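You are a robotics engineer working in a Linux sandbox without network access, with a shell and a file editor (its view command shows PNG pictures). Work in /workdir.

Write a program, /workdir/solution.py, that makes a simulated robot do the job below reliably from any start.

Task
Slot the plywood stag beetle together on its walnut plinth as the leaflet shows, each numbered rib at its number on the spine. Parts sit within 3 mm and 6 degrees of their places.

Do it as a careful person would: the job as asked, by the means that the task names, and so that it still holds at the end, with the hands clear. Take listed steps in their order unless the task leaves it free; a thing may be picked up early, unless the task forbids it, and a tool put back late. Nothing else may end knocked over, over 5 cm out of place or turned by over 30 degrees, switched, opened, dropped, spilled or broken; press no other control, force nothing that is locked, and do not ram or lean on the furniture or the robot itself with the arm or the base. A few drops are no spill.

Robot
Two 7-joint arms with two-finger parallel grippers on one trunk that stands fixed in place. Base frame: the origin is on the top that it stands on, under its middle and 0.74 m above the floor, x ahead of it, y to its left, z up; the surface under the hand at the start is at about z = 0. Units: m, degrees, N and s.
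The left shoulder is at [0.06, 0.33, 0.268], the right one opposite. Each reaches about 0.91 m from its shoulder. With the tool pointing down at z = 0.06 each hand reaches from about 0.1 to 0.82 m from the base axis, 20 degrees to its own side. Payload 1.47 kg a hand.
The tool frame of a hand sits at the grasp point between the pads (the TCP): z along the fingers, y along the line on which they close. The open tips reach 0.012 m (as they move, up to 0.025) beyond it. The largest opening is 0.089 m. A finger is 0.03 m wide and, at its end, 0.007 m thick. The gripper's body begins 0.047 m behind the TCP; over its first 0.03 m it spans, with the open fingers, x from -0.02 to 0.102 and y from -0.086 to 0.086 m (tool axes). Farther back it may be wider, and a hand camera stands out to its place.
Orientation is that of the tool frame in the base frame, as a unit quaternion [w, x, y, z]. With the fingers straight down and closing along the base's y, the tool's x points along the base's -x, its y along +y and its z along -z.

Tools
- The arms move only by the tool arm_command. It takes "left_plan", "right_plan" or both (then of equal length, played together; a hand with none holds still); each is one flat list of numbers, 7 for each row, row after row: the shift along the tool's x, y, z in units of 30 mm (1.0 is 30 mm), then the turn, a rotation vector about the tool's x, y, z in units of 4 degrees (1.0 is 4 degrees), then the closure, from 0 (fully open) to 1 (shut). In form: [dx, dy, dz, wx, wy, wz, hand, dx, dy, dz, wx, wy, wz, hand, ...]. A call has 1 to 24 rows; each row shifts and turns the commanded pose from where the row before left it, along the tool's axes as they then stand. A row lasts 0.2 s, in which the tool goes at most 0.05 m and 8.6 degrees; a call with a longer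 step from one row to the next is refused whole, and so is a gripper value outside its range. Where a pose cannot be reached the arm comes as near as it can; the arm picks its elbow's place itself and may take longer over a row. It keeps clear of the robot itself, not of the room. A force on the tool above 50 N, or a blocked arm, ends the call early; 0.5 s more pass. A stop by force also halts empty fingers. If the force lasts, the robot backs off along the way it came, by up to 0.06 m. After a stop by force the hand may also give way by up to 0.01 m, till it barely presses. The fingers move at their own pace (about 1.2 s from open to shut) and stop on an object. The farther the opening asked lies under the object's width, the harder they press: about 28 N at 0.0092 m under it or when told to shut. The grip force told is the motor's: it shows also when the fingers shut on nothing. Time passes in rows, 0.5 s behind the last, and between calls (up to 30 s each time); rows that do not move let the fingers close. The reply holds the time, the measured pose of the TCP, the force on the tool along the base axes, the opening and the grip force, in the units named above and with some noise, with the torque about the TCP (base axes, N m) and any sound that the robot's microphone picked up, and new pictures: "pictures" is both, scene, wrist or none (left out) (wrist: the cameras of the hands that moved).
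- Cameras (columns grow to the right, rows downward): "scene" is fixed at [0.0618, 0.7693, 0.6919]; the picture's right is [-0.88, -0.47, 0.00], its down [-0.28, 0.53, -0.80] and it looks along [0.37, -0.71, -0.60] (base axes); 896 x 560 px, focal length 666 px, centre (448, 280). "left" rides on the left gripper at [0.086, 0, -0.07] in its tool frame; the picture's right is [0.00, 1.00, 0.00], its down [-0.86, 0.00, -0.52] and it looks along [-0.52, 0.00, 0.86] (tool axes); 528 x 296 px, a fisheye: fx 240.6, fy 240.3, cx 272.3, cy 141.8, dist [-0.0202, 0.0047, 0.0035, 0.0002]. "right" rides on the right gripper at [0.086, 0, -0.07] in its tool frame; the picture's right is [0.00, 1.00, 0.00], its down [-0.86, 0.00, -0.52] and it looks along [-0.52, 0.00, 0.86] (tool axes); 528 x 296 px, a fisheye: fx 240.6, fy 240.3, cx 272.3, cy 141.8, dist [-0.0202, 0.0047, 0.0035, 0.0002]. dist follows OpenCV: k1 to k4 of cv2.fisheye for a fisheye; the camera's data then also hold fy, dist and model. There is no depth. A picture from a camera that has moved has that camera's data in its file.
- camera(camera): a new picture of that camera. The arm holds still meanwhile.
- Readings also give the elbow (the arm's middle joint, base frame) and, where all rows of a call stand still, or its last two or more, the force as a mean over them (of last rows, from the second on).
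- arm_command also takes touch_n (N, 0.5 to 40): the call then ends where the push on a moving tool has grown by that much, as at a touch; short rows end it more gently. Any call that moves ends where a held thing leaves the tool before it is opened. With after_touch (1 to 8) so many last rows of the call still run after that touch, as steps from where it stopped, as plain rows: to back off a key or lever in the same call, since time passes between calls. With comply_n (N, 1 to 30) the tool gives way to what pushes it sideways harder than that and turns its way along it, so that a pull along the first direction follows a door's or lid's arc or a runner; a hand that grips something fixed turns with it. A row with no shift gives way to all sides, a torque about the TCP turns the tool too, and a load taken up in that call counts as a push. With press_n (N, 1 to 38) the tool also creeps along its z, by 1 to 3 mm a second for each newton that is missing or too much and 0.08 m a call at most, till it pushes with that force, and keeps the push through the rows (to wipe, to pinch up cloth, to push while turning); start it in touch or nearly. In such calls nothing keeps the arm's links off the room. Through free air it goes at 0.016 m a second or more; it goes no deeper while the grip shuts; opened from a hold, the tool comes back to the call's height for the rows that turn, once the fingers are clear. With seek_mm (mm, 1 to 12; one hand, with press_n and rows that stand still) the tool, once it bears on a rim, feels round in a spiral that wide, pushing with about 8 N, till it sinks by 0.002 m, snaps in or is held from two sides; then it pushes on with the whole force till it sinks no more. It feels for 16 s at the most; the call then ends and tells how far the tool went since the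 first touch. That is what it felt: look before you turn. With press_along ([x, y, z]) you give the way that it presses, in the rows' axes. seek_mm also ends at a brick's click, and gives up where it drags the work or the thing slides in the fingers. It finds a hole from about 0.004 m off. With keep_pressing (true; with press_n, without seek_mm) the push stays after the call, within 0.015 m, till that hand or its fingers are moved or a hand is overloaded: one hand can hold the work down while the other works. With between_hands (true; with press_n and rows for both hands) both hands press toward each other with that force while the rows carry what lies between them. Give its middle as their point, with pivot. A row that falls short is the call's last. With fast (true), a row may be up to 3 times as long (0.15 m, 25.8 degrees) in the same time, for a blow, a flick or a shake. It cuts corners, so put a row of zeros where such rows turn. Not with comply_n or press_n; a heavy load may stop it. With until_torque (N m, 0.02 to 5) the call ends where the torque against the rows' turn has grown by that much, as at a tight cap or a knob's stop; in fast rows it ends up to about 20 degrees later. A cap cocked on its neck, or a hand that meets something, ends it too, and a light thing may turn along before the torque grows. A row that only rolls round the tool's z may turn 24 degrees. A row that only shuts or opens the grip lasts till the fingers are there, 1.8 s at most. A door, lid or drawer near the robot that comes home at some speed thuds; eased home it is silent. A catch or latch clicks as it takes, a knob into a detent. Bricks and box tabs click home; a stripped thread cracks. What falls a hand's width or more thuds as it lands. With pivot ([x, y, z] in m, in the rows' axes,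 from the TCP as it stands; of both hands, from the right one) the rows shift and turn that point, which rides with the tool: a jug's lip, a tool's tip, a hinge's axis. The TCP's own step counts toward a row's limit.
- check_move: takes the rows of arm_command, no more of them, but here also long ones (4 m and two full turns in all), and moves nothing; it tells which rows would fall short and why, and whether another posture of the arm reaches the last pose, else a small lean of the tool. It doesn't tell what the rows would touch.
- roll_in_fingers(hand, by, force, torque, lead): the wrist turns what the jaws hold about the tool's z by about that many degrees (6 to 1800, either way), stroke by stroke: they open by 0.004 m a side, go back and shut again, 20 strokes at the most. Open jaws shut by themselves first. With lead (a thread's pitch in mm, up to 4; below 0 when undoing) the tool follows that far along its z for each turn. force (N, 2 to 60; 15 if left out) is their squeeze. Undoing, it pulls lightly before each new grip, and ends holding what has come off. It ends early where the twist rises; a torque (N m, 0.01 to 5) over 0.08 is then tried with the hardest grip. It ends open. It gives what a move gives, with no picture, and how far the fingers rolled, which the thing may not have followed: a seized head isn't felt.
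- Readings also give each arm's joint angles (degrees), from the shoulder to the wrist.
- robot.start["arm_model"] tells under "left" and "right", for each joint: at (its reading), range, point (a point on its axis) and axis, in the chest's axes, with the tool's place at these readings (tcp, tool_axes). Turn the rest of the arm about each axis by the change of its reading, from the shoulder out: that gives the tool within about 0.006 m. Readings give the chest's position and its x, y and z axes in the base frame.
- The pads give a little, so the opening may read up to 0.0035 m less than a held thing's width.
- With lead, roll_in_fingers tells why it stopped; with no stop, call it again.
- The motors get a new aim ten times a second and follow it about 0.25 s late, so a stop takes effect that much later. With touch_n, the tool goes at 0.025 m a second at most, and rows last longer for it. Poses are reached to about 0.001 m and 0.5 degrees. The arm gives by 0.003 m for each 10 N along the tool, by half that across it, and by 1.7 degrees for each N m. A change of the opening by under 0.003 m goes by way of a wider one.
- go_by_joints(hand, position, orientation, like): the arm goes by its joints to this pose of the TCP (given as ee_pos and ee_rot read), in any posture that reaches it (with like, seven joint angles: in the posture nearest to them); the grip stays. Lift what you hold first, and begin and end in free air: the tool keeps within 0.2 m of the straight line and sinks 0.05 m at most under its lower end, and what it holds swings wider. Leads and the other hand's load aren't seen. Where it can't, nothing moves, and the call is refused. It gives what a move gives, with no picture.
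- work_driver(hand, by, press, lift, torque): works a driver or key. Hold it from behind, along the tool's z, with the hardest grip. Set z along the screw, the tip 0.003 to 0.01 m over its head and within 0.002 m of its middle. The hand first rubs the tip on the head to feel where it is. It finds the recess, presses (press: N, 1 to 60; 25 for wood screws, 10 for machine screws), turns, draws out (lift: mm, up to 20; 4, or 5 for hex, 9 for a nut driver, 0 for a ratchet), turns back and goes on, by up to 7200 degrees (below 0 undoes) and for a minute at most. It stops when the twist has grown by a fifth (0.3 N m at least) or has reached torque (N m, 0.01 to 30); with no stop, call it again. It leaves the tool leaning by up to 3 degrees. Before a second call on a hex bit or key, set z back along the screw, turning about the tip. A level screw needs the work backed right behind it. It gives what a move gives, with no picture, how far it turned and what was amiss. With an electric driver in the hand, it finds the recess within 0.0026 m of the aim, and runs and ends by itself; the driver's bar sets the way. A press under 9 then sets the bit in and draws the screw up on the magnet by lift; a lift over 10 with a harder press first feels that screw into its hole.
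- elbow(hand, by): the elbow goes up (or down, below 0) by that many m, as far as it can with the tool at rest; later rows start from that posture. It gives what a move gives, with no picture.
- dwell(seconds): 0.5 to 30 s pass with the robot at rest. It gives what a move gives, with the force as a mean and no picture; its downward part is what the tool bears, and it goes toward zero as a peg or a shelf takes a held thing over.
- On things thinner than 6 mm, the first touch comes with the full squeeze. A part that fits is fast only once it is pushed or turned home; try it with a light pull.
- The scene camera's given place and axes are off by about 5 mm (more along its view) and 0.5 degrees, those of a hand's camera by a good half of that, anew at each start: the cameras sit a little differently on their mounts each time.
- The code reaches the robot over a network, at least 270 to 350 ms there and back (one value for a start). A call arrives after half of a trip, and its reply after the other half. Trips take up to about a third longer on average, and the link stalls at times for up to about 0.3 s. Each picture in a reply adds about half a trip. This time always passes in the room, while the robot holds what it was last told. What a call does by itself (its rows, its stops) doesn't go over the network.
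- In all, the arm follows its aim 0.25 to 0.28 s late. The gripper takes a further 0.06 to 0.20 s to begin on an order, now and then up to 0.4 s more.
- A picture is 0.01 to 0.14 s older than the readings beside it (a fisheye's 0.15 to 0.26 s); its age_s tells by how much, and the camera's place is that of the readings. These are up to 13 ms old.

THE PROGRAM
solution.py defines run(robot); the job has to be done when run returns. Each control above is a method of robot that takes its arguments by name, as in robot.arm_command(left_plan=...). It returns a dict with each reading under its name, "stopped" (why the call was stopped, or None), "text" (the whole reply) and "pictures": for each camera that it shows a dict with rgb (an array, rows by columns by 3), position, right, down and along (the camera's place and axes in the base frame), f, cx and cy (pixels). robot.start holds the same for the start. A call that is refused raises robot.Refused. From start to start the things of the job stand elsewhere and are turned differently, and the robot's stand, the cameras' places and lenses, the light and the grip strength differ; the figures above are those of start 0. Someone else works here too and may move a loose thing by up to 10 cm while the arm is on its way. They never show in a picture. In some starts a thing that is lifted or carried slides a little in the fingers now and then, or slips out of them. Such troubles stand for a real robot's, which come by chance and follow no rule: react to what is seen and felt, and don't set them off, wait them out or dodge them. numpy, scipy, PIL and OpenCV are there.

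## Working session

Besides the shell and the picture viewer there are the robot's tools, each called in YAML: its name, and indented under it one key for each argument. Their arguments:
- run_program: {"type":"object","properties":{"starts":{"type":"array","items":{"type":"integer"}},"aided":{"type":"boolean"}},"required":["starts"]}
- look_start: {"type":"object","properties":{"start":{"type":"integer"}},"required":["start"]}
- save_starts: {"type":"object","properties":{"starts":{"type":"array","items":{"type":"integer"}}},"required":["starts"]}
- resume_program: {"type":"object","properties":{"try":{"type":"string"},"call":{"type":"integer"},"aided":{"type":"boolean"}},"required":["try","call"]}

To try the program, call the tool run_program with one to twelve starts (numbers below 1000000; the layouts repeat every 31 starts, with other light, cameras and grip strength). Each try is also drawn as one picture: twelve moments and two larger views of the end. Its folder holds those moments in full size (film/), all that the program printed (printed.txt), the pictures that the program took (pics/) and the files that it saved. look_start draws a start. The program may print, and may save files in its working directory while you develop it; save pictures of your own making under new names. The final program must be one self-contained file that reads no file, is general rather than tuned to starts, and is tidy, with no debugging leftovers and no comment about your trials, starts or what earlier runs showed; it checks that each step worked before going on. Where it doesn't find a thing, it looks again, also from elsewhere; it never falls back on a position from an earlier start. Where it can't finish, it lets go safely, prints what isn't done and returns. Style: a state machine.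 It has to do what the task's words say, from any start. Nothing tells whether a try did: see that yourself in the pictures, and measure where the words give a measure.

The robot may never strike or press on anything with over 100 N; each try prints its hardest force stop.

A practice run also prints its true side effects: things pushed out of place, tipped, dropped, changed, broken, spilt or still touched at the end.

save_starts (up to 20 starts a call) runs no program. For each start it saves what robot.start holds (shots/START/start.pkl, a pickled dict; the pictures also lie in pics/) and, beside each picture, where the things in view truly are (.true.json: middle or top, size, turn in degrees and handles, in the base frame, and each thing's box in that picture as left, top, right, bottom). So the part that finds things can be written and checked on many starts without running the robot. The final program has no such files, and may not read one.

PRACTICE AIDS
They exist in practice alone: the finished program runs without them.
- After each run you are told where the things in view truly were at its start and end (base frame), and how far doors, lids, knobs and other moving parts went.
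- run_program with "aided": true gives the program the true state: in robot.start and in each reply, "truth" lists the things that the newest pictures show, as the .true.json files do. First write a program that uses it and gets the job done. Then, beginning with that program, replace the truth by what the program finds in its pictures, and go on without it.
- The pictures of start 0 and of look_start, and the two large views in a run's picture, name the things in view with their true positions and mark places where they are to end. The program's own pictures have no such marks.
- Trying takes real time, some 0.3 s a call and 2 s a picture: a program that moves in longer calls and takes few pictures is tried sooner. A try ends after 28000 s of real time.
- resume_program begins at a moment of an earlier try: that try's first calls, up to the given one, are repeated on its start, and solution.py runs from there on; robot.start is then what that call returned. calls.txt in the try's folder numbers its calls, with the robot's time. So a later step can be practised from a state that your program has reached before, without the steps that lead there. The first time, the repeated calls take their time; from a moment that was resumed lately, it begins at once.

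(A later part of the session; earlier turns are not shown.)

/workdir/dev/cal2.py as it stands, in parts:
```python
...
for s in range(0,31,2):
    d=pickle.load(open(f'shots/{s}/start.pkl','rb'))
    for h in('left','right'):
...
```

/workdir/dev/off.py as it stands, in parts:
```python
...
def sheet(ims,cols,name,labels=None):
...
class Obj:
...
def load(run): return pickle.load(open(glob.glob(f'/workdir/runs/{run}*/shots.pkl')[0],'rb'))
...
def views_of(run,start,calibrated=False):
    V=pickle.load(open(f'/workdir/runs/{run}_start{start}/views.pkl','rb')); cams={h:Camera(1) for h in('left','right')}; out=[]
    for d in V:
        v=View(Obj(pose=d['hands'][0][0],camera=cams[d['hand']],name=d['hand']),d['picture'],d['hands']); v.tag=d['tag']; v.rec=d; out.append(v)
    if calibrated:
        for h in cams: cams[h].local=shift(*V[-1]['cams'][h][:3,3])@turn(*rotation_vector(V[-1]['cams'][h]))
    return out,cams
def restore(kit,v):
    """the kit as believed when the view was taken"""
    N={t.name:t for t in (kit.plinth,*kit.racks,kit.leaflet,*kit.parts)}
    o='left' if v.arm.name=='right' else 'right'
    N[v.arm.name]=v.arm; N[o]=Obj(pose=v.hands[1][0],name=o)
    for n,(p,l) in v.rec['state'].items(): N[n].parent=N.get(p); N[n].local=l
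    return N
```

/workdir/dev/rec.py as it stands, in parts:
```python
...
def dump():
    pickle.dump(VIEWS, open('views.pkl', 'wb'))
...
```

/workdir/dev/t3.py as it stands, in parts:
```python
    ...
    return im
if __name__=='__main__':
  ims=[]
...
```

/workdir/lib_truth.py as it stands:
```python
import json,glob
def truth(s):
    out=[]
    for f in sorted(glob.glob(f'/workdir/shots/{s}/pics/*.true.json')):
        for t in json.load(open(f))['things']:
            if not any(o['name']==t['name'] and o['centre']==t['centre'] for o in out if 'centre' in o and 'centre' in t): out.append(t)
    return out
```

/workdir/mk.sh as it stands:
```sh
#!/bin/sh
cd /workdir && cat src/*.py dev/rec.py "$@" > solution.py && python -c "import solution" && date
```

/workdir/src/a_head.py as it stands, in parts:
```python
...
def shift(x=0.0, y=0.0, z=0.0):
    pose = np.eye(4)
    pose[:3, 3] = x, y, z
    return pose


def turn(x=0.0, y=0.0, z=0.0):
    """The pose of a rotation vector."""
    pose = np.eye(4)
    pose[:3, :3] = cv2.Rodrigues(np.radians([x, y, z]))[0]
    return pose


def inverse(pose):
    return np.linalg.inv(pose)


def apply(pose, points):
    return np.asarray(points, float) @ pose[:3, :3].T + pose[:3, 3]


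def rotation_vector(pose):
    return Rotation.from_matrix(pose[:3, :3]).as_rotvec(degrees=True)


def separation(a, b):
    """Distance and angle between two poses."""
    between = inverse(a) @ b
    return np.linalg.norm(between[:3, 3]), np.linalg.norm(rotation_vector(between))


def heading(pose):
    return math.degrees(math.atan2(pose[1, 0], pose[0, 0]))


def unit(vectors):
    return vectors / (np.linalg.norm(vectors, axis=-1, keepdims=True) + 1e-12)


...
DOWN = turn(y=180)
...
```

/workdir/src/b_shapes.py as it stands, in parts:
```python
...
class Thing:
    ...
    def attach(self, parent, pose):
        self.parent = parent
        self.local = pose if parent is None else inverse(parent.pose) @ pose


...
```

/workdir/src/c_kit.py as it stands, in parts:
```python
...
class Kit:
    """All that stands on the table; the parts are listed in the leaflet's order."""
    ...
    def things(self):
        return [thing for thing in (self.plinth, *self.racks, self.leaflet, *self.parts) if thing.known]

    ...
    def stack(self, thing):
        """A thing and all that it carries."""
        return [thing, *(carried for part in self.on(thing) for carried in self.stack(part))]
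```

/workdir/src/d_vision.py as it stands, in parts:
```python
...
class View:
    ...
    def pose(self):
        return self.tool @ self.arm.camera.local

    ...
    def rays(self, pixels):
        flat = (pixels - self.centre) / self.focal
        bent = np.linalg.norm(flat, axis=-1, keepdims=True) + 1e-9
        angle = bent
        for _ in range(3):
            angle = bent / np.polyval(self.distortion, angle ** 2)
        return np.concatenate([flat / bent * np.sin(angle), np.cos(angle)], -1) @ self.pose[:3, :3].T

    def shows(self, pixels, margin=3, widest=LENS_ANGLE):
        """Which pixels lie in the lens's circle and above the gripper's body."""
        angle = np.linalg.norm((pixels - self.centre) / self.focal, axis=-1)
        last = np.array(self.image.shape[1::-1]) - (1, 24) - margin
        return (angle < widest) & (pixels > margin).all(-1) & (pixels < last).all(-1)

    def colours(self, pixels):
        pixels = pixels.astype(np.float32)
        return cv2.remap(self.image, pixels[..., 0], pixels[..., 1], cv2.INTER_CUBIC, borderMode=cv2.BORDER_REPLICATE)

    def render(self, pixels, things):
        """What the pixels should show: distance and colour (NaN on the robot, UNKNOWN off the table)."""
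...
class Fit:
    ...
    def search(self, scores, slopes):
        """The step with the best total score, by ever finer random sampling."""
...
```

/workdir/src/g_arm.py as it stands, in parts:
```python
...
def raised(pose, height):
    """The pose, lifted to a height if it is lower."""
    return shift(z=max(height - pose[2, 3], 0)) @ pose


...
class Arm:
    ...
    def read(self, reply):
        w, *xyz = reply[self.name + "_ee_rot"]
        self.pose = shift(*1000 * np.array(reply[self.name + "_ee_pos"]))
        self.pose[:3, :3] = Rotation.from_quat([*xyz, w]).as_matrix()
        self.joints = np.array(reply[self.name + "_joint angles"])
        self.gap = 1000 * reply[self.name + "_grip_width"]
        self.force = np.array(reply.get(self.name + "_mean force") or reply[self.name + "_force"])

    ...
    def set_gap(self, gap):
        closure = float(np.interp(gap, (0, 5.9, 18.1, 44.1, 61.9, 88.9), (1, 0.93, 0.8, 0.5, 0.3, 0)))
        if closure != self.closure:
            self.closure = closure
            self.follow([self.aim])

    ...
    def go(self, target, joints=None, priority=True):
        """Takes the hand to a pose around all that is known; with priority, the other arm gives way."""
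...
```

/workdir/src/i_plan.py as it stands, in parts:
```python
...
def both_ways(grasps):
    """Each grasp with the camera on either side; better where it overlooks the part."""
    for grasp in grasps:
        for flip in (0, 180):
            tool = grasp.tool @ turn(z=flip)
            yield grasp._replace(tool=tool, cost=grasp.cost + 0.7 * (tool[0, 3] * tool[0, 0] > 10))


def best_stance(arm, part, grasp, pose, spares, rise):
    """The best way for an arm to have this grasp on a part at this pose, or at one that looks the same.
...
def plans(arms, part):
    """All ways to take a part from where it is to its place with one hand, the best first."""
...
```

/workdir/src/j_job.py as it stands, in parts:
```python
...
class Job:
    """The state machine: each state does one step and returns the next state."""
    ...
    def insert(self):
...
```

```bash
cd /workdir && for s in 4 21; do echo START $s; python - <<EOF
import re
cur=None;out={}
for l in open('runs/014_start$s/log.txt'):
    if l.startswith('== '):
        w=l.split(); st=w[1]; cur=' '.join(w[2:])
    elif 'fit v' in l and cur:
        a=l.split('|'); m=re.search(r'\[(.*)\]',a[1]); v=[float(x) for x in m.group(1).split()]
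        nm=a[1].strip().split(' [')[0]
        out.setdefault(cur,[]).append('%s %s %s'%(nm[:2],a[0].split()[-1], ','.join('%g'%(x+0) for x in v) if nm==cur and st!='pick' else '%.1f'%max(map(abs,v)))+(' '+a[2].split()[-1] if nm==cur else ''))
for k,v in out.items(): print(k[:9].ljust(9),' | '.join(v))
EOF
done
```

```text
START 4
wide leg  ra 0.86 0.3 | wi 0.98 0.1 87/87 | pl 0.96 0.6 | wi 0.92 -0.7,0,0.2,0.2,-0.4,-0.4 126/135 | wi 0.99 0.1,0.3,0.1,0.5,0.1,-0.1 201/201
medium le ra 0.76 0.6 | me 0.93 0.1 80/84 | pl 0.97 0.6 | me 0.98 0.3,0.1,0,-0.3,0,-0.4 127/127 | me 0.98 -0.3,0.4,0.4,-0.2,0.1,0 182/183
narrow le ra 0.86 0.1 | na 0.98 0.2 87/87 | pl 0.93 0.1 | na 0.94 0.7,-0.1,-0.3,0.1,0.1,-0.4 96/100 | na 0.96 0.4,-0.4,-0.1,0.2,0.1,-0.1 162/166
spine     ra 0.90 0.8 | sp 0.98 0.1 110/110 | pl 0.97 0.1 | sp 0.94 -0.1,-0.1,-0.3,0,0.1,-0.3 342/362 | sp 0.94 0.3,-1.3,-0.3,-0.1,0.3,-0.1 460/489
rib 1     ra 0.90 0.2 | ri 0.56 0.1 14/23 | pl 0.93 0.9 | sp 0.94 0.4 | ri 0.64 0.1,-0.1,0.7,0,0.3,-0.2 16/23 | ri 0.83 -0.2,-0.8,0.2,-0.3,0.3,-0.6 60/70
rib 2     ra 0.94 0.7 | ri 0.91 0.1 53/56 | pl 0.90 0.3 | sp 0.87 0.2 | ri 0.89 0.3,0.2,0.3,0,-0.4,-0.5 55/60 | ri 0.67 -0.4,-0.6,0,-0.2,-0.4,0 94/139
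rib 3     ra 0.89 0.3 | ri 0.65 0.0 41/61 | pl 0.83 0.6 | sp 0.77 0.1 | ri 0.76 -0.9,-0.1,0.3,0.1,0.4,-0.4 57/73 | ri 0.58 0.3,0,-0.5,0.1,0.1,0 98/168
rib 4     ra 0.93 0.3 | ri 0.97 0.2 68/68 | pl 0.78 0.3 | sp 0.69 0.3 | ri 0.74 -0.4,-0.1,0.1,0.1,0,-0.4 68/90 | ri 0.55 0,0.6,-0.3,0.6,0.2,0.3 110/197
rib 5     ra 0.94 1.3 | ri 0.93 0.0 87/92 | pl 0.70 0.1 | sp 0.60 0.1 | ri 0.75 0.9,0.1,-0.1,-0.2,-0.4,-0.4 84/110 | ri 0.53 -0.4,-0.1,0,-0.5,-0.3,0.1 134/252
rib 6     ra 0.95 0.4 | ri 0.94 0.2 49/50 | pl 0.67 0.1 | sp 0.56 0.1 | ri 0.76 0.5,0.1,-0.3,-0.2,-0.6,-0.4 64/82 | ri 0.43 0,0.2,0.1,-0.4,-0.3,-0.3 61/141
rib 7     ra 0.94 0.4 | ri 0.96 0.1 54/54 | pl 0.63 0.3 | sp 0.44 0.5 | ri 0.76 0.3,0.1,-0.3,0,0.1,-0.3 50/64 | ri 0.66 0,-0.2,0.2,-0.1,-0.5,2.8 70/104
rib 8     ra 0.96 0.4 | ri 0.90 0.1 45/48 | pl 0.47 0.7 | sp 0.38 0.2 | ri 0.97 -0.7,-0.2,-0.4,0,0.1,-0.4 64/64 | ri 0.82 -0.1,0.3,-0.7,-0.2,0.2,-0.1 62/74
neck      ne 0.87 0.3 40/44 | pl 0.66 0.3 | sp 0.50 0.4 | ne 0.80 -0.9,0,0.1,0,0.4,0 36/43 | ne 0.69 -0.4,0.1,-0.3,0,0.4,2 48/68
left wing ra 0.80 0.2 | le 0.84 0.2 51/59 | pl 0.48 0.4 | sp 0.38 0.3 | le 0.74 -0.5,0,-0.3,0,-0.9,0 69/91 | le 0.49 -0.1,0.4,0.9,0.1,-0.1,0.3 53/107
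right win ra 0.82 0.1 | ri 0.95 0.0 59/60 | pl 0.58 0.4 | sp 0.49 0.2 | ri 0.71 0.9,0,-0.3,0,0.7,0 54/74 | ri 0.63 -0.5,-0.5,0.4,0.3,0.1,-0.3 52/80
head      ra 0.70 0.3 | he 0.59 0.1 162/273 | pl 0.66 0.3 | sp 0.52 0.2 | he 0.83 -0.2,-0.2,0.2,0.1,0.2,-0.2 309/372 | he 0.87 0.5,-0.3,0.2,0.7,0,0.1 423/483
left eye  le 0.93 0.2 25/25 | pl 0.61 0.5 | he 0.81 0.1 | le 0.88 0.2,0,-0.1,0,-0.1,0 14/14 | le 0.93 0.3,0.6,-0.2,0.3,0.4,0 57/59
right eye ri 0.94 0.4 29/29 | pl 0.73 0.7 | he 0.89 0.2 | ri 0.73 0.3,0,-0.2,0,-0.3,0 11/13 | ri 0.90 -0.9,0.1,-0.1,-0.2,-0.6,0 56/60
title pla ra 0.83 0.8 | ti 0.74 0.8 59/78
START 21
wide leg  ra 0.83 0.1 | wi 0.98 0.2 89/89 | pl 0.87 0.6 | wi 0.99 0.7,0,-0.2,0,0,0.1 133/133 | wi 0.99 0.9,-0.3,-0.2,0,-0.1,-0.1 207/208
medium le ra 0.75 0.6 | me 0.93 0.3 80/84 | pl 0.92 0.6 | me 0.97 0,0,-0.5,-0.1,-0.2,0.1 116/117 | me 0.99 -0.5,0,-0.4,-0.1,-0.2,-0.1 208/208
narrow le ra 0.83 0.6 | na 0.97 0.2 78/78 | pl 0.96 0.1 | na 0.96 -0.2,-0.1,-0.3,0.1,0.2,0.1 104/106 | na 0.99 -0.5,-0.2,-0.3,-0.1,-0.2,0 160/160
spine     ra 0.92 0.9 | sp 0.99 0.1 134/134 | pl 0.97 0.4 | sp 0.94 -0.7,-0.1,-0.4,0.3,0.3,-0.1 356/375 | sp 0.86 -1.2,0.3,-0.2,0.2,0.3,0 499/579
rib 1     ra 0.92 0.6 | ri 0.85 0.5 22/24 | pl 0.90 0.7 | sp 0.90 0.2 | ri 0.83 0.3,0,0.5,0,0.2,0.1 49/57 | ri 0.86 0.6,0.5,-0.5,0.8,-0.4,1.9 63/71
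rib 2     ra 0.97 0.3 | ri 0.92 0.3 55/58 | pl 0.89 0.3 | sp 0.87 0.2 | ri 0.93 0.3,0.1,-0.1,0,-0.2,0.1 115/122 | ri 0.86 0.8,-0.1,-0.7,0.2,-0.6,1.6 132/151
rib 3     ra 0.90 0.2 | ri 0.74 0.1 49/64 | pl 0.85 0.8 | sp 0.79 0.6 | ri 0.86 0,-0.1,0.2,0.3,0.1,0 125/143 | ri 0.78 -0.6,0,-0.4,0.3,-1.3,-1.2 122/154
rib 4     ra 0.89 0.4 | ri 0.97 0.1 71/71 | pl 0.79 0.3 | sp 0.65 0.1 | ri 0.86 0.3,0,0.4,0.2,-0.3,0.1 136/157 | ri 0.77 0.1,-0.5,-0.4,0.3,-0.2,-2.9 134/172
rib 5     ra 0.96 0.4 | ri 0.98 0.1 92/92 | pl 0.71 0.3 | sp 0.58 0.2 | ri 0.83 0,0,0,-0.3,-0.1,0.1 161/193 | ri 0.74 0,0.2,-0.6,0.1,0.4,-0.2 156/209
rib 6     ra 0.96 0.6 | ri 0.87 0.1 45/50 | pl 0.65 0.2 | sp 0.53 0.2 | ri 0.81 -0.8,0,0.3,0.3,0.1,0.1 101/123 | ri 0.61 -0.2,0.3,-0.5,0.4,0.1,0.3 57/91
rib 7     ra 0.95 1.2 | ri 0.96 0.1 46/46 | pl 0.53 0.7 | sp 0.42 0.2 | ri 0.97 0.6,0,0.4,0,-0.5,0 64/64 | ri 0.94 -0.6,0.2,-0.4,0.3,0.3,-0.3 72/75
rib 8     ra 0.98 0.9 | ri 0.96 0.1 45/45 | pl 0.49 0.6 | sp 0.40 0.1 | ri 0.94 -0.1,0,0.1,0,-0.2,0 51/52 | ri 0.92 0.6,0.3,-0.5,0.3,-0.2,0.1 67/71
neck      ne 0.95 0.7 40/40 | pl 0.49 0.1 | sp 0.39 0.1 | ne 0.88 1.5,0,0.1,0,-0.4,0 35/38 | ne 0.78 -0.1,0.1,-0.9,0,-0.7,0.9 31/38
left wing ra 0.89 0.5 | le 0.97 0.5 59/59 | pl 0.52 0.2 | sp 0.47 0.8 | le 0.70 -0.1,0,0.5,0,0.3,0.1 53/74 | le 0.67 -0.9,0,-0.1,0.5,0.5,-0.1 61/89
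right win ra 0.88 0.7 | ri 0.97 0.2 58/58 | pl 0.53 0.2 | sp 0.41 0.2 | ri 0.74 1.1,0,-0.6,-0.1,1.2,-0.1 53/70 | ri 0.46 -0.5,-0.3,1.1,-0.1,-0.5,0.1 58/124
head      ra 0.83 0.5 | he 0.77 0.2 214/277 | pl 0.55 0.3 | sp 0.47 0.1 | he 0.93 0.4,-0.1,-0.4,0,-0.1,0 298/320 | he 0.91 4.4,0.4,-5,0.4,4.5,0.3 394/430
left eye  le 0.93 0.8 25/25 | pl 0.29 0.8 | he 0.19 0.6 | le 0.74 1.3,0,1.2,0,0.7,0 17/21 | le 0.00 0,0,0,0,0,0 0/36
right eye ri 0.94 0.7 29/29 | pl 0.31 0.6 | he 0.21 0.4 | ri 0.88 -0.1,0,0.4,0,-0.2,0 14/14 | ri 0.07 0.1,0,-0.4,0,0,0 3/40
title pla ra 0.86 0.3 | ti 0.68 0.7 54/78 | pl 0.38 0.5 | ti 0.96 0.2,0,0.2,-0.1,0.4,0 109/112 | ti 0.85 2.2,0.5,0.6,-0.1,-0.3,0.5 128/149
feeler    ra 0.98 1.4 | fe 0.96 0.2 51/51 | pl 0.26 1.9 | sp 0.15 0.5 | fe 0.86 1,0,0.6,0,-0.5,0 48/54 | fe 0.65 0,2.3,6.5,-0.6,0.5,0 65/98
```

```bash
cd /workdir && cat > dev/t12.py <<'EOF'
exec(open('/workdir/dev/off.py').read())
run_,s=sys.argv[1],int(sys.argv[2])
V,cams=views_of(run_,s,True); kit=Kit()
ims=[];lab=[]
for tag in sys.argv[3:]:
    for k,v in enumerate(V):
        if v.tag==tag or tag==str(k):
            ims.append(255*(v.image/255)**0.7); lab.append('%d %s %s'%(k,v.arm.name,v.tag))
sheet(ims,3,'a',lab)
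EOF
python dev/t12.py 014 4 "insert rib 5" "insert rib 8" "insert right wing rail" "insert right eye"
```

```text
(no output)
```

View /workdir/pics/a.png

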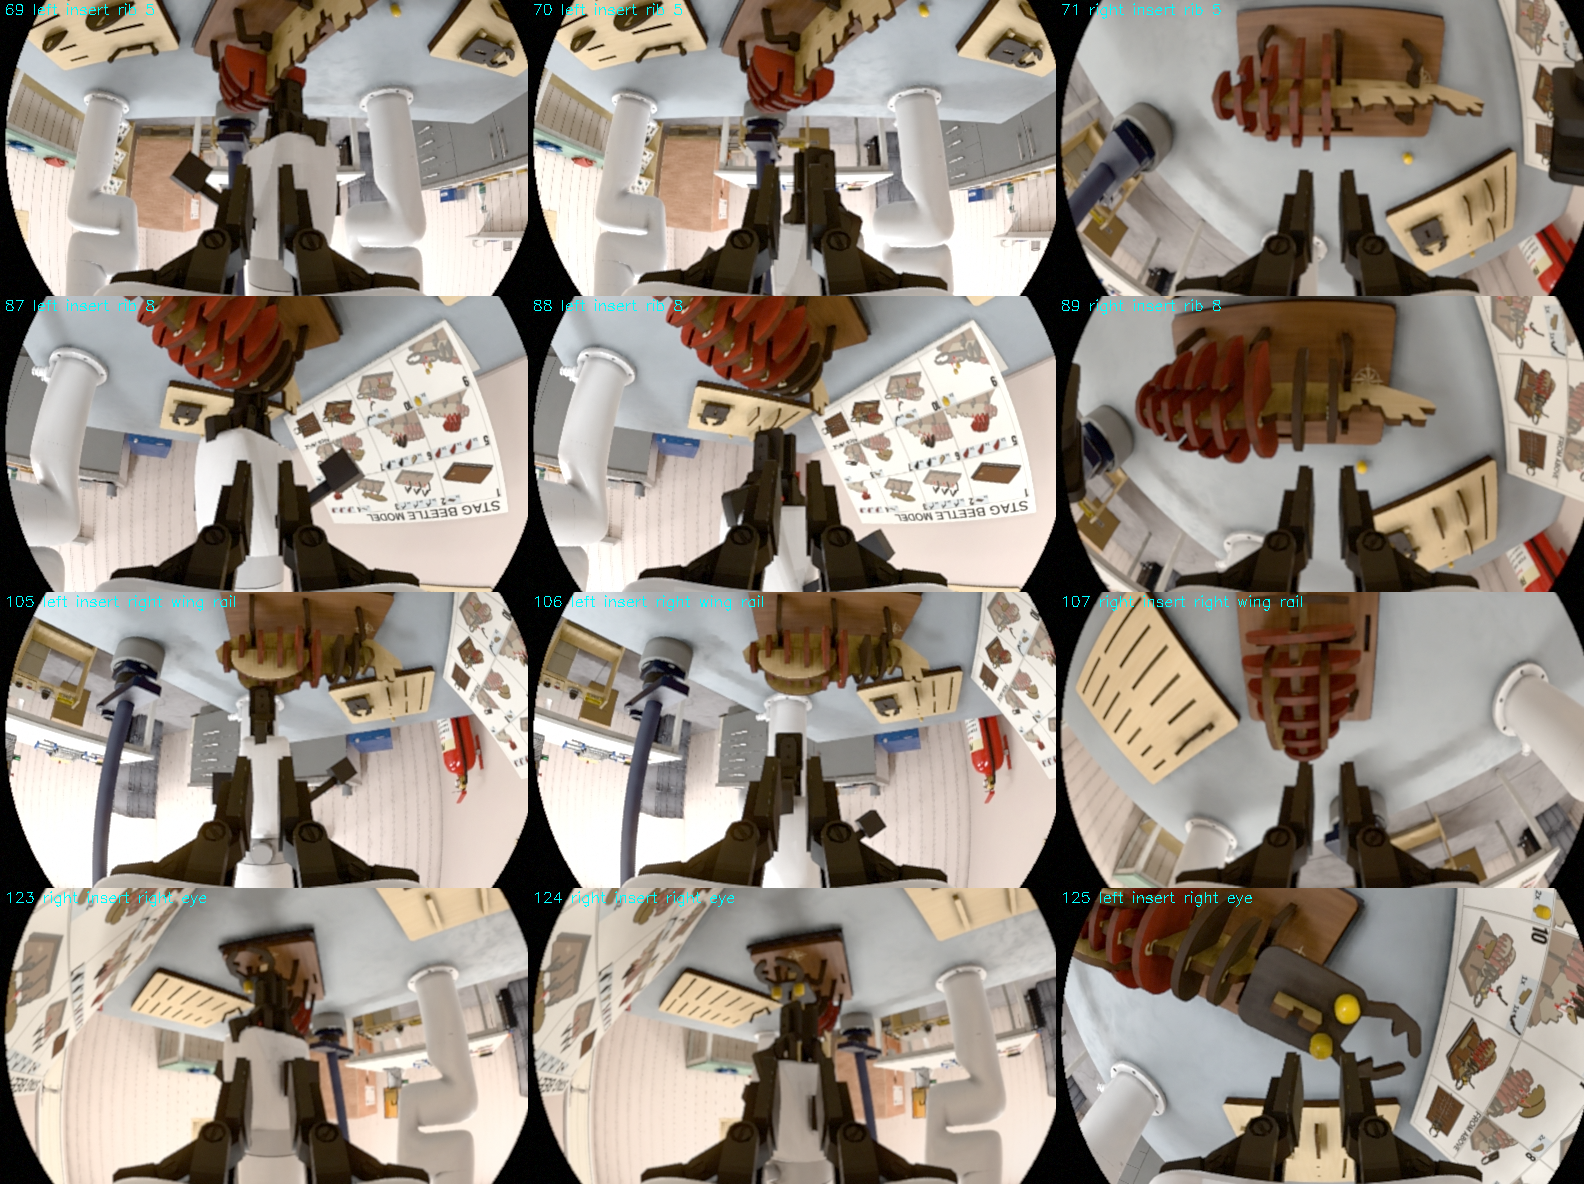

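```bash
cd /workdir && cat > dev/t13.py <<'EOF'
exec(open('/workdir/dev/off.py').read())
import collections
for s in (4,21,5):
    V,cams=views_of('014',s,True); kit=Kit()
    acc=collections.defaultdict(list)
    T=[kit.plinth,*kit.racks,*kit.parts]
    for k,t in enumerate(T):
        for p in t.prisms: p.face=(k,1,1); p.rim=(k,0,1)
    for v in V[18:125:2]:
        restore(kit,v)
        px=np.stack(np.meshgrid(np.arange(0,528.,1.5),np.arange(0,270.,1.5)),-1)
        d,c=v.render(px,kit.things()); c=np.nan_to_num(c); col=v.colours(px)
        P=v.pose[:3,3]+v.rays(px)*np.where(np.isfinite(d),d,0)[...,None]
        n=unit(np.cross(np.gradient(P,axis=0),np.gradient(P,axis=1)))
        for k,t in enumerate(T):
            for f in (0,1):
                m=cv2.erode(((c[...,0]==k)&(c[...,1]==f)&(c[...,2]==1)).astype(np.uint8),np.ones((3,3)))>0
                m&=v.shows(px)
                nm=t.name.split()[-1]; nm='red' if nm in '123456' else 'blackrib' if nm in '78' else nm
                w='hand' if not isinstance(t.parent,Thing) and t.parent is not None else 'model' if isinstance(t,Part) and t.parent is t.base else 'rack'
                if t in kit.racks: nm='RACK'
                for up,mm in (('up',np.abs(n[...,2])>0.6),('side',np.abs(n[...,2])<=0.6)):
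                    if (m&mm).sum()>3: acc[nm,w,('rim','face')[f],up].append(np.median(col[m&mm],0))
    print('start',s)
    rows=collections.defaultdict(list)
    for k in sorted(acc):
        if k[1]!='hand': rows[k[:2]].append('%s-%s %s'%(k[2],k[3],np.median(acc[k],0).astype(int)))
    for k,r in rows.items(): print('  ',*k,*r)
EOF
python dev/t13.py
```

```text
start 4
   RACK rack face-up [198 166 121] rim-side [23 10  0]
   arch model face-side [17  7  0] rim-side [29 15  3] rim-up [27 14  5]
   arch rack face-side [40 27  9] rim-side [30 15  1] rim-up [41 26 15]
   blackrib model face-side [13  6  0] rim-side [33 18  6] rim-up [35 22 10]
   blackrib rack face-side [33 20  2] rim-side [32 18  4] rim-up [43 28 15]
   eye model face-side [154 116   7] face-up [187 143   6] rim-side [116  86   2]
   eye rack face-side [164 124   9] face-up [191 148  32] rim-side [108  84   7]
   feeler rack face-side [32 19  1] rim-side [30 16  4] rim-up [36 24 12]
   head model face-up [37 28 21] rim-side [20  9  1]
   head rack face-up [63 55 50] rim-side [20 10  0]
   neck model face-side [56 41  8]
   neck rack face-side [93 68 33] rim-side [35 17  2] rim-up [52 31 13]
   plate rack face-side [107  78  39] rim-side [43 23  1] rim-up [62 37 13]
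   plinth rack face-side [73 48 32] face-up [83 53 31] rim-side [19  8  1]
   rail model face-side [93 67 36] rim-side [14  3  0] rim-up [60 37 18]
   rail rack face-side [132 101  62] rim-side [40 19  2] rim-up [65 40 18]
   red model face-side [44  5  0] rim-side [57 20  6] rim-up [69 31 21]
   red rack face-side [80 25  3] rim-side [46 15  1] rim-up [65 25  9]
   spine model face-side [120  91  49] rim-side [30 13  0] rim-up [49 27 10]
   spine rack face-side [157 129  87] rim-side [35 16  0] rim-up [53 30 11]
start 21
   RACK rack face-up [217 180 135] rim-side [25  9  0]
   arch model face-side [23 10  3] rim-side [27 12  2] rim-up [29 13  4]
   arch rack face-side [44 29  8] rim-side [36 19  6] rim-up [47 29 19]
   blackrib model face-side [17  7  0] rim-side [30 13  3] rim-up [28 13  4]
   blackrib rack face-side [37 22  3] rim-side [36 20  7] rim-up [46 31 24]
   eye model face-side [193 195 199] face-up [184 174 159] rim-side [82 72 66]
   eye rack face-side [145 102   4] face-up [201 151  26] rim-side [89 62  8]
   feeler rack face-side [34 20  2] rim-side [30 15  5] rim-up [47 32 23]
   head model face-up [56 44 40] rim-side [37 21 10]
   head rack face-up [51 40 35] rim-side [22  8  0]
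   neck model face-side [40 24  2] rim-up [36 17  3]
   neck rack face-side [127  95  58] rim-side [46 23  9] rim-up [76 46 24]
   plate rack face-side [139 108  69] rim-side [39 18  0] rim-up [55 29  8]
   plinth rack face-side [63 36 17] face-up [89 53 32] rim-side [27 12  2]
   rail model face-side [56 32  7] rim-side [23  5  0] rim-up [126  91  50]
   rail rack face-side [135 104  63] rim-side [42 20  2] rim-up [61 33 11]
   red model face-side [60 11  1] rim-side [55 16  4] rim-up [61 23 10]
   red rack face-side [81 25  4] rim-side [55 19  4] rim-up [77 31 16]
   spine model face-side [107  75  37] rim-side [44 20  3] rim-up [53 29 13]
   spine rack face-side [163 130  88] rim-side [37 17  2] rim-up [60 34 16]
start 5
   RACK rack face-up [201 164 108] rim-side [26 12  0]
   arch model face-side [25 13  1] rim-side [34 20  3] rim-up [31 18  3]
   arch rack face-side [40 27  4] rim-side [33 19  2] rim-up [44 27 10]
   blackrib model face-side [28 15  2] rim-side [42 24  5] rim-up [50 34 10]
   blackrib rack face-side [39 23  1] rim-side [35 20  3] rim-up [49 33 14]
   eye model face-side [148 145 133] face-up [142 140 127] rim-side [115 108  95]
   eye rack face-side [183 135   6] face-up [230 171  26] rim-side [112  79   7]
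   feeler rack face-side [35 21  1] rim-side [34 21  4] rim-up [40 26 10]
   head model face-up [53 44 30] rim-side [57 46 31]
   head rack face-up [62 52 38] rim-side [19  9  0]
   neck model face-side [43 26  2] rim-side [41 20  0] rim-up [59 36 10]
   neck rack face-side [89 65 26] rim-side [26 13  0] rim-up [80 55 30]
   plate rack face-side [83 54  8] rim-side [41 21  0] rim-up [73 48 21]
   plinth rack face-side [69 42 16] face-up [83 49 17] rim-side [23 11  1] rim-up [23 14  6]
   rail model face-side [88 59 20] rim-side [38 21  3] rim-up [86 46 16]
   rail rack face-side [109  74  22] rim-side [52 29  5] rim-up [73 46 17]
   red model face-side [62 12  0] rim-side [54 20  3] rim-up [65 27  7]
   red rack face-side [85 26  2] rim-side [53 19  2] rim-up [70 30 10]
   spine model face-side [109  80  35] rim-side [30 13  0] rim-up [50 27  4]
   spine rack face-side [116  83  33] rim-side [48 26  3] rim-up [75 49 21]
```

```bash
cd /workdir && cat dev/e9.py; python - <<'EOF'
import pickle,glob,numpy as np,sys
sys.path.insert(0,'.')
from lib_truth import truth
L=pickle.load(open('dev/lay012.pkl','rb'))
print(L[0].keys())
for s in range(11):
    try:
        d=pickle.load(open(f'runs/013_start{s}/lay.pkl','rb')); print(s,[k[:6] for k,v in d.items() if v is None])
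    except Exception as e: print(s,e)
import collections
c=collections.Counter(t['name'] for s in range(31) for t in truth(s)); print(c)
print([t for t in truth(11) if 'neck' in t['name'] or 'eye' in t['name'] or 'spine' in t['name']])
EOF
```

```text
def run(robot):
    kit=Kit(); L,R=Arm(robot,kit,'left'),Arm(robot,kit,'right'); L.other,R.other=R,L
    sc=Scout(kit,[L,R])
    try:
        TAG[0]='survey'; sc.overview(); sc.find_furniture()
        TAG[0]='cal'; sc.calibrate(sc.views+sc.circle_plinth())
        for p in (*kit.eyes,kit.neck):
            TAG[0]=p.name
            try: sc.find_loose(p)
            except Trouble as e: print(e)
    finally:
        dump()
        o={t.name:t.local for t in kit.things() if t.parent is None}; o.update({a.name:a.camera.local for a in (L,R)}); pickle.dump(o,open('lay.pkl','wb'))
dict_keys(['plinth', 'rack of the ribs', 'rack of the spine', 'leaflet', 'neck', 'left eye', 'right eye', 'left', 'right'])
0 []
1 []
2 []
3 []
4 []
5 []
6 []
7 []
8 []
9 []
10 []
Counter({'shell rib': 186, 'chest rib': 62, 'walnut plinth': 31, 'wide leg arch': 31, 'medium leg arch': 31, 'narrow leg arch': 31, 'neck piece': 31, 'feeler piece': 31, 'spine piece': 31, 'wing rail': 31})
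[{'name': 'neck piece', 'centre': [0.068, 0.505, 0.012], 'size': [0.048, 0.006, 0.024], 'yaw': -163.0, 'tilt': 0, 'foot_top_z': [0.0, 0.024], 'box': [135, 56, 156, 86]}, {'name': 'spine piece', 'centre': [0.382, -0.112, 0.042], 'size': [0.253, 0.006, 0.073], 'yaw': -91.0, 'tilt': 0, 'foot_top_z': [0.006, 0.079], 'box': [30, 179, 53, 200]}]
```

```bash
cd /workdir && cat > dev/mklay.py <<'EOF'
exec(open('/workdir/dev/off.py').read())
from lib_truth import truth
L=pickle.load(open('dev/lay012.pkl','rb'))
for s in range(11):
    d=pickle.load(open(f'runs/013_start{s}/lay.pkl','rb')); L[s]={**d,**L.get(s,{})}
out={}
for s in range(31):
    T={t['name']:t for t in truth(s)}
    P=lambda n:shift(*1000*np.array(T[n]['centre'][:2]))@turn(z=T[n]['yaw'])
    d={'plinth':P('walnut plinth'),'neck':P('neck piece'),'rack of the ribs':P('wide leg arch')@shift(-63,-98),'rack of the spine':P('spine piece')@shift(-1.5,-100)}
    k=L.get(s,{})
    for n in ('leaflet','left eye','right eye'): d[n]=k.get(n)
    f=lambda M:'-' if M is None else '%.0f,%.0f,%.0f'%(M[0,3],M[1,3],heading(M))
    print(s,*['%s %s'%(n[:2]+n[-2:],f(m)) for n,m in d.items()], [round(separation(d[n],k[n])[0]) for n in ('plinth','rack of the ribs','rack of the spine') if n in k])
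    out[s]=d
pickle.dump(out,open('dev/lay31.pkl','wb'))
EOF
python dev/mklay.py
```

```text
0 plth 310,-72,-91 neck 189,55,28 rabs 366,295,-93 rane 366,-393,-81 leet 533,-56,-1 leye 415,-152,0 riye 353,-254,0 [0, 1, 1]
1 plth 318,172,-66 neck 602,431,167 rabs 363,485,-90 rane 363,-156,-90 leet 526,160,3 leye 228,-152,0 riye 224,-56,0 [0, 0, 1]
2 plth 249,167,-133 neck 170,579,49 rabs 375,482,-89 rane 371,-165,-83 leet 529,162,0 leye - riye - [0, 1, 1]
3 plth 279,205,-157 neck 389,633,-35 rabs 371,486,-93 rane 350,-149,-92 leet 531,182,-2 leye - riye - [1, 1, 1]
4 plth 293,-83,-30 neck 522,232,-175 rabs 363,185,-90 rane 374,-451,-89 leet 525,-177,1 leye 385,-608,0 riye 318,-231,0 [0, 0, 1]
5 plth 374,-88,172 neck 211,-110,-55 rabs 365,199,-96 rane 329,-463,-83 leet 531,-161,1 leye 508,-501,0 riye 392,-643,0 [0, 0, 1]
6 plth 204,-91,159 neck 157,89,-139 rabs 365,204,-86 rane 326,-438,-102 leet 526,-125,2 leye - riye - [1, 1, 1]
7 plth 244,264,-90 neck 149,497,47 rabs 324,599,-90 rane 268,-110,-91 leet 481,225,-0 leye 132,104,0 riye 455,-209,0 [3, 3, 4]
8 plth 246,159,-164 neck 532,439,-11 rabs 363,485,-90 rane 373,-144,-94 leet 530,124,-0 leye 220,-92,0 riye - [0, 1, 1]
9 plth 270,-86,156 neck 185,119,-136 rabs 363,185,-90 rane 321,-458,-86 leet 525,-132,3 leye - riye - [1, 1, 1]
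10 plth 204,148,-163 neck 186,418,-60 rabs 378,525,-89 rane 363,-156,-90 leet 528,173,0 leye 217,-150,0 riye - [0, 0, 1]
11 plth 258,239,12 neck 68,505,-163 rabs 313,593,-90 rane 282,-109,-91 leet 481,233,0 leye 400,88,0 riye 207,73,0 [1, 1, 2]
12 plth 298,214,17 neck 304,369,16 rabs 373,555,-95 rane 374,-129,-92 leet - leye - riye - []
13 plth 339,-101,-155 neck 191,199,-160 rabs 368,239,-90 rane 363,-454,-90 leet - leye - riye - []
14 plth 317,218,-93 neck 146,217,95 rabs 376,530,-86 rane 347,-148,-91 leet 530,197,-0 leye 184,31,0 riye 407,-321,0 [0, 1, 1]
15 plth 330,203,-76 neck 532,510,-105 rabs 363,535,-90 rane 363,-106,-90 leet - leye - riye - []
16 plth 197,175,89 neck 570,432,96 rabs 363,485,-90 rane 363,-156,-90 leet - leye - riye - []
17 plth 312,172,-131 neck 165,347,83 rabs 366,490,-89 rane 332,-158,-95 leet 529,203,1 leye 504,-72,0 riye 196,9,0 [0, 1, 2]
18 plth 218,111,-174 neck 522,692,-127 rabs 373,475,-91 rane 363,-156,-90 leet - leye - riye - []
19 plth 271,195,77 neck 362,372,28 rabs 363,535,-90 rane 319,-116,-94 leet - leye - riye - []
20 plth 313,195,-90 neck 156,266,-8 rabs 375,484,-92 rane 365,-165,-84 leet - leye - riye - []
21 plth 307,221,84 neck 434,706,-6 rabs 363,535,-90 rane 375,-96,-88 leet 533,226,-1 leye 224,-32,0 riye 283,71,0 [1, 0, 1]
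22 plth 275,116,5 neck 537,393,-70 rabs 363,435,-90 rane 373,-200,-94 leet - leye - riye - []
23 plth 234,-63,-169 neck 171,91,56 rabs 364,182,-90 rane 363,-474,-90 leet - leye - riye - []
24 plth 277,269,-16 neck 370,694,3 rabs 313,535,-90 rane 283,-124,-105 leet 478,223,-0 leye 195,68,0 riye 449,164,0 [0, 1, 1]
25 plth 248,174,-176 neck 228,390,38 rabs 316,537,-90 rane 271,-103,-89 leet - leye - riye - []
26 plth 224,182,-96 neck 214,478,-40 rabs 375,484,-93 rane 363,-156,-90 leet - leye - riye - []
27 plth 228,197,101 neck 241,369,-117 rabs 326,554,-92 rane 277,-111,-92 leet 487,250,-0 leye 387,91,0 riye 412,19,0 [1, 1, 2]
28 plth 358,134,85 neck 594,463,-150 rabs 362,473,-90 rane 355,-143,-95 leet - leye - riye - []
29 plth 265,247,13 neck 582,479,-116 rabs 362,539,-90 rane 367,-97,-96 leet - leye - riye - []
30 plth 221,-76,-20 neck 438,37,119 rabs 372,244,-89 rane 363,-456,-90 leet 530,-139,-0 leye 504,-325,0 riye 228,-480,0 [0, 0, 1]
```

```bash
cd /workdir && cat > dev/t9.py <<'EOF'
exec(open('/workdir/dev/off.py').read())
LAY=pickle.load(open('dev/lay31.pkl','rb'))
def setup(s):
    job=Job(Obj(start=pickle.load(open(f'shots/{s}/start.pkl','rb')))); kit=job.kit
    for t in (kit.plinth,*kit.racks,kit.leaflet,kit.neck,*kit.eyes): t.local=LAY[s][t.name]
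    if kit.leaflet.local is None: kit.leaflet.local=shift(530 if kit.racks[0].local[0,3]>340 else 481,np.mean([r.local[1,3] for r in kit.racks]))
    return job,kit
if __name__=='__main__':
  for s in map(int,sys.argv[1:]):
    job,kit=setup(s)
    t0=time.time(); out=[]
    for p in kit.parts:
        if not p.known: p.attach(kit.racks[1],shift(50,5,11))
        P=plans(job.arms,p)
        if not P or P[0].cost>9: out.append('%s:%s%.0f'%(p.name.replace(' ','')[:8],P[0].arm.name[0].upper(),P[0].cost) if P else '**'+p.name.upper())
        if not P:
            for arm in job.arms:
                G=list(both_ways(p.grasps))
                a=''.join('1' if best_stance(arm,p,g,p.pose,(14,10,6),60).pose is not None else '.' for g in G)
                b=''.join('1' if best_stance(arm,p,g,p.goal,(7,5),p.stroke+15).pose is not None else '.' for g in G)
                out.append('(%s %s>%s)'%(arm.name[0],a,b))
        p.attach(p.base,p.goal)
    print(s,*out,'%.0fs'%(time.time()-t0),flush=True)
EOF
export OMP_NUM_THREADS=1 OPENBLAS_NUM_THREADS=1; (python dev/t9.py $(seq 0 15) > /tmp/a.txt &  python dev/t9.py $(seq 16 30) > /tmp/b.txt; wait); cat /tmp/a.txt /tmp/b.txt
```

```text
0 **RIGHT EYE (l ........>11..1111) (r ........>11..11..) **TITLE PLATE (l ....>1111) (r ....>1111) 27s
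1 8s
2 **LEFT EYE (l ........>11..1111) (r ........>11..1111) **RIGHT EYE (l ........>11..11..) (r ........>........) **TITLE PLATE (l 1111>....) (r 1111>....) 8s
3 **LEFT EYE (l ........>11..1111) (r ........>......11) **RIGHT EYE (l ........>........) (r ........>........) **TITLE PLATE (l 1111>....) (r 1111>....) 8s
4 titlepla:R17 14s
5 **TITLE PLATE (l ....>1111) (r ....>1111) 10s
6 **HEAD (l ....11>......) (r ......>......) **LEFT EYE (l ........>........) (r ........>........) **RIGHT EYE (l ........>........) (r ........>........) **TITLE PLATE (l ....>1111) (r ....>.111) 8s
7 **RIGHT WING RAIL (l 111111111111>............) (r 111111111111>............) **TITLE PLATE (l 1111>....) (r 1111>....) 8s
8 **RIGHT EYE (l ........>........) (r ........>........) **TITLE PLATE (l 1111>....) (r 1111>....) 7s
9 **HEAD (l ......>1...11) (r ..11..>1...11) **LEFT EYE (l ........>........) (r ........>11..11..) **RIGHT EYE (l ........>11..1111) (r ........>11..11..) **TITLE PLATE (l ....>1111) (r ....>1111) 11s
10 **NECK (l ............>1111.111111.) (r ............>............) **LEFT EYE (l 11111111>........) (r ..11..11>........) **RIGHT EYE (l ........>........) (r ........>........) **TITLE PLATE (l 1111>....) (r 1111>....) 7s
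11 **LEFT WING RAIL (l 111111111111>............) (r 111111111111>............) **RIGHT WING RAIL (l 111111111111>............) (r 111111111111>............) 9s
12 **LEFT EYE (l ........>11..1111) (r ........>11..11..) **RIGHT EYE (l ........>11..11.1) (r ........>11..1111) 8s
13 **LEFT EYE (l ........>11..1111) (r ........>11..1111) **RIGHT EYE (l ........>11..1111) (r ........>11..1111) 9s
14 **TITLE PLATE (l 1111>....) (r 1111>....) 7s
15 **LEFT EYE (l ........>11..1111) (r ........>11..1111) **RIGHT EYE (l ........>11..1111) (r ........>11..1111) **TITLE PLATE (l ....>....) (r ....>1111) 8s
16 **HEAD (l 111111>......) (r 111111>......) **LEFT EYE (l ........>........) (r ........>........) **RIGHT EYE (l ........>......11) (r ........>.......1) 7s
17 **NECK (l ............>11.111111.11) (r ............>111111111111) 12s
18 **LEFT EYE (l ........>........) (r ........>........) **RIGHT EYE (l ........>11..11..) (r ........>........) **TITLE PLATE (l 1111>....) (r 1111>....) **FEELER (l ..1111..1111>11....11....) (r ..1111..1111>............) 7s
19 **LEFT EYE (l ........>11..1111) (r ........>11..11..) **RIGHT EYE (l ........>11..1111) (r ........>11..1111) 9s
20 **NECK (l ............>111111111111) (r ............>111111111111) **LEFT EYE (l ........>11..1111) (r ........>11..1111) **RIGHT EYE (l ........>11..1111) (r ........>11..1111) 11s
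21 14s
22 **LEFT EYE (l ........>11..1111) (r ........>11..1111) **RIGHT EYE (l ........>11..1111) (r ........>11..1111) 10s
23 **LEFT EYE (l ........>........) (r ........>11..11..) **RIGHT EYE (l ........>........) (r ........>........) 10s
24 **WIDE LEG ARCH (l ..11111111>..........) (r ..........>..........) **RIB 1 (l 111111111111>............) (r ............>............) **RIB 2 (l 1111..1111..>............) (r ............>............) **LEFT WING RAIL (l 111111111111>............) (r 111111111111>............) **RIGHT WING RAIL (l 111111111111>............) (r 111111111111>............) 12s
25 **NECK (l ............>..1111..1111) (r ............>............) **LEFT EYE (l ........>......11) (r ........>........) **RIGHT EYE (l ........>........) (r ........>........) 6s
26 **RIGHT WING RAIL (l 111111111111>............) (r 111111111111>............) **LEFT EYE (l ........>11..1111) (r ........>11..1111) **RIGHT EYE (l ........>11..11..) (r ........>11..1111) **TITLE PLATE (l 1111>....) (r 1111>....) 8s
27 **HEAD (l 111111>......) (r 111111>......) **LEFT EYE (l 11111111>........) (r 11111111>........) 11s
28 **LEFT EYE (l ........>11..1111) (r ........>11..1111) **RIGHT EYE (l ........>11..1111) (r ........>11..11..) 9s
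29 **LEFT WING RAIL (l 111111111111>............) (r 111111111111>............) **RIGHT WING RAIL (l 111111111111>............) (r 111111111111>............) **LEFT EYE (l ........>11..1111) (r ........>11..11..) **RIGHT EYE (l ........>11..1111) (r ........>11..1111) 8s
30 **RIGHT EYE (l ........>11..1111) (r ........>11..1111) **TITLE PLATE (l ....>11..) (r 11..>....) 8s
```

```bash
cd /workdir && cat > dev/e10.py <<'EOF'
def run(robot):
    kit=Kit(); L,R=Arm(robot,kit,'left'),Arm(robot,kit,'right'); L.other,R.other=R,L
    out=[]
    L.set_gap(12); R.set_gap(12)
    def probe(arm,tag,T0,way,step=6):
        poses=[T0]+[shift(*np.array(way)*step*k)@T0 for k in range(1,23)]
        poses=[raised(T0,200)]+poses
        plan=[];a=arm.aim
        for p in poses:
            s=inverse(a)@p; plan+=[*s[:3,3]/30,*rotation_vector(s)/4,arm.closure]; a=p
        try: r=robot.check_move(**{arm.name+'_plan':[float(v) for v in plan]})
        except robot.Refused as e: r={'text':'REF '+str(e)}
        out.append((tag,arm.name,poses,r['text'],arm.joints,arm.other.joints))
        if len(out)==1: print(r.keys())
    R.go(shift(260,-530,330)@turn(z=180)@DOWN)
    for yaw in (180,90,-120):
        L.go(shift(260,100,200)@turn(z=yaw)@DOWN)
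        for az in (0,45):
            for lean in (0,30,-30):
                probe(L,('mast',yaw,az,lean),shift(*apply(turn(z=az),(210,0,120)))@turn(z=yaw)@turn(y=lean)@DOWN,apply(turn(z=az),(-1,0,0)))
    for park in (45,100):
        L.go(shift(60,330,330)@turn(z=park)@shift(380)@turn(z=180)@DOWN)
        for yaw in (180,-90):
            R.go(shift(260,150,200)@turn(z=yaw)@DOWN)
            for az in (0,-45):
                for lean in (0,30):
                    probe(R,('post',park,yaw,az,lean),shift(*apply(shift(60,330)@turn(z=az),(230,0,110)))@turn(z=yaw)@turn(y=lean)@DOWN,apply(turn(z=az),(-1,0,0)))
    pickle.dump(out,open('probe.pkl','wb'))
EOF
./mk.sh dev/e10.py
```

```text
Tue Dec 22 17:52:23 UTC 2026
```

run_program:
  starts: [0]
  aided: true

```text
start 0: the program ran to its end; ended at 52 s after 48 calls; force stops 0; side effects: none; picture: runs/015_start0/film.png
truly, at the start (base frame, m): walnut plinth middle [0.31, -0.072, 0.012], turned -91.0 degrees; wide leg arch middle [0.461, 0.227, 0.036], turned -93.0 degrees; medium leg arch middle [0.471, 0.353, 0.035], turned -93.0 degrees; narrow leg arch middle [0.421, 0.229, 0.035], turned -93.0 degrees; shell rib middle [0.301, 0.361, 0.022], turned -93.0 degrees; shell rib middle [0.301, 0.235, 0.026], turned -93.0 degrees; shell rib middle [0.369, 0.358, 0.03], turned -93.0 degrees; shell rib middle [0.437, 0.355, 0.032], turned -93.0 degrees; shell rib middle [0.381, 0.231, 0.033], turned -93.0 degrees; shell rib middle [0.403, 0.356, 0.032], turned -93.0 degrees; chest rib middle [0.341, 0.233, 0.028], turned -93.0 degrees; chest rib middle [0.335, 0.359, 0.026], turned -93.0 degrees; neck piece middle [0.189, 0.055, 0.012], turned 28.0 degrees; feeler piece middle [0.261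, 0.237, 0.023], turned -93.0 degrees; spine piece middle [0.465, -0.379, 0.042], turned -81.0 degrees; wing rail middle [0.411, -0.323, 0.026], turned -81.0 degrees
truly, at the end (base frame, m): walnut plinth middle [0.31, -0.072, 0.012], turned -91.0 degrees; wide leg arch middle [0.461, 0.227, 0.036], turned -93.0 degrees; medium leg arch middle [0.471, 0.353, 0.035], turned -93.0 degrees; narrow leg arch middle [0.421, 0.229, 0.035], turned -93.0 degrees; shell rib middle [0.301, 0.361, 0.022], turned -93.0 degrees; shell rib middle [0.301, 0.235, 0.026], turned -93.0 degrees; shell rib middle [0.369, 0.358, 0.03], turned -93.0 degrees; shell rib middle [0.437, 0.355, 0.032], turned -93.0 degrees; shell rib middle [0.381, 0.231, 0.033], turned -93.0 degrees; shell rib middle [0.403, 0.356, 0.032], turned -93.0 degrees; chest rib middle [0.341, 0.233, 0.028], turned -93.0 degrees; chest rib middle [0.335, 0.359, 0.026], turned -93.0 degrees; neck piece middle [0.189, 0.055, 0.012], turned 28.0 degrees; feeler piece middle [0.261, 0.237, 0.023], turned -93.0 degrees; spine piece middle [0.465, -0.379, 0.042], turned -81.0 degrees; wing rail middle [0.411, -0.323, 0.026], turned -81.0 degrees
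dict_keys(['stopped', 'text', 'every row is in reach', 'truth', 'pictures'])
```

```bash
cd /workdir && python - <<'EOF'
import pickle
O=pickle.load(open('runs/015_start0/probe.pkl','rb'))
print(O[0][3][:900]); print(O[20][3][:500]); print(O[20][3][-500:])
EOF
```

```text
every row is in reach
right hand would fall short: row 12, 13, 14, 15, 16, 17, 18, 19, 20, 21, 22, 23, 24 (row 12: the arm would meet the other arm; short by 0.007 m and 0.0 degrees; no clear posture reaches the last pose from here)
right hand would fall short: row 12, 13, 14, 15, 16, 17, 18, 19, 20, 21, 22, 23, 24 (row 12: the arm would meet the other arm; short by 0.007 m and 0.0 degrees; no clear posture reaches the last pose from here)
```

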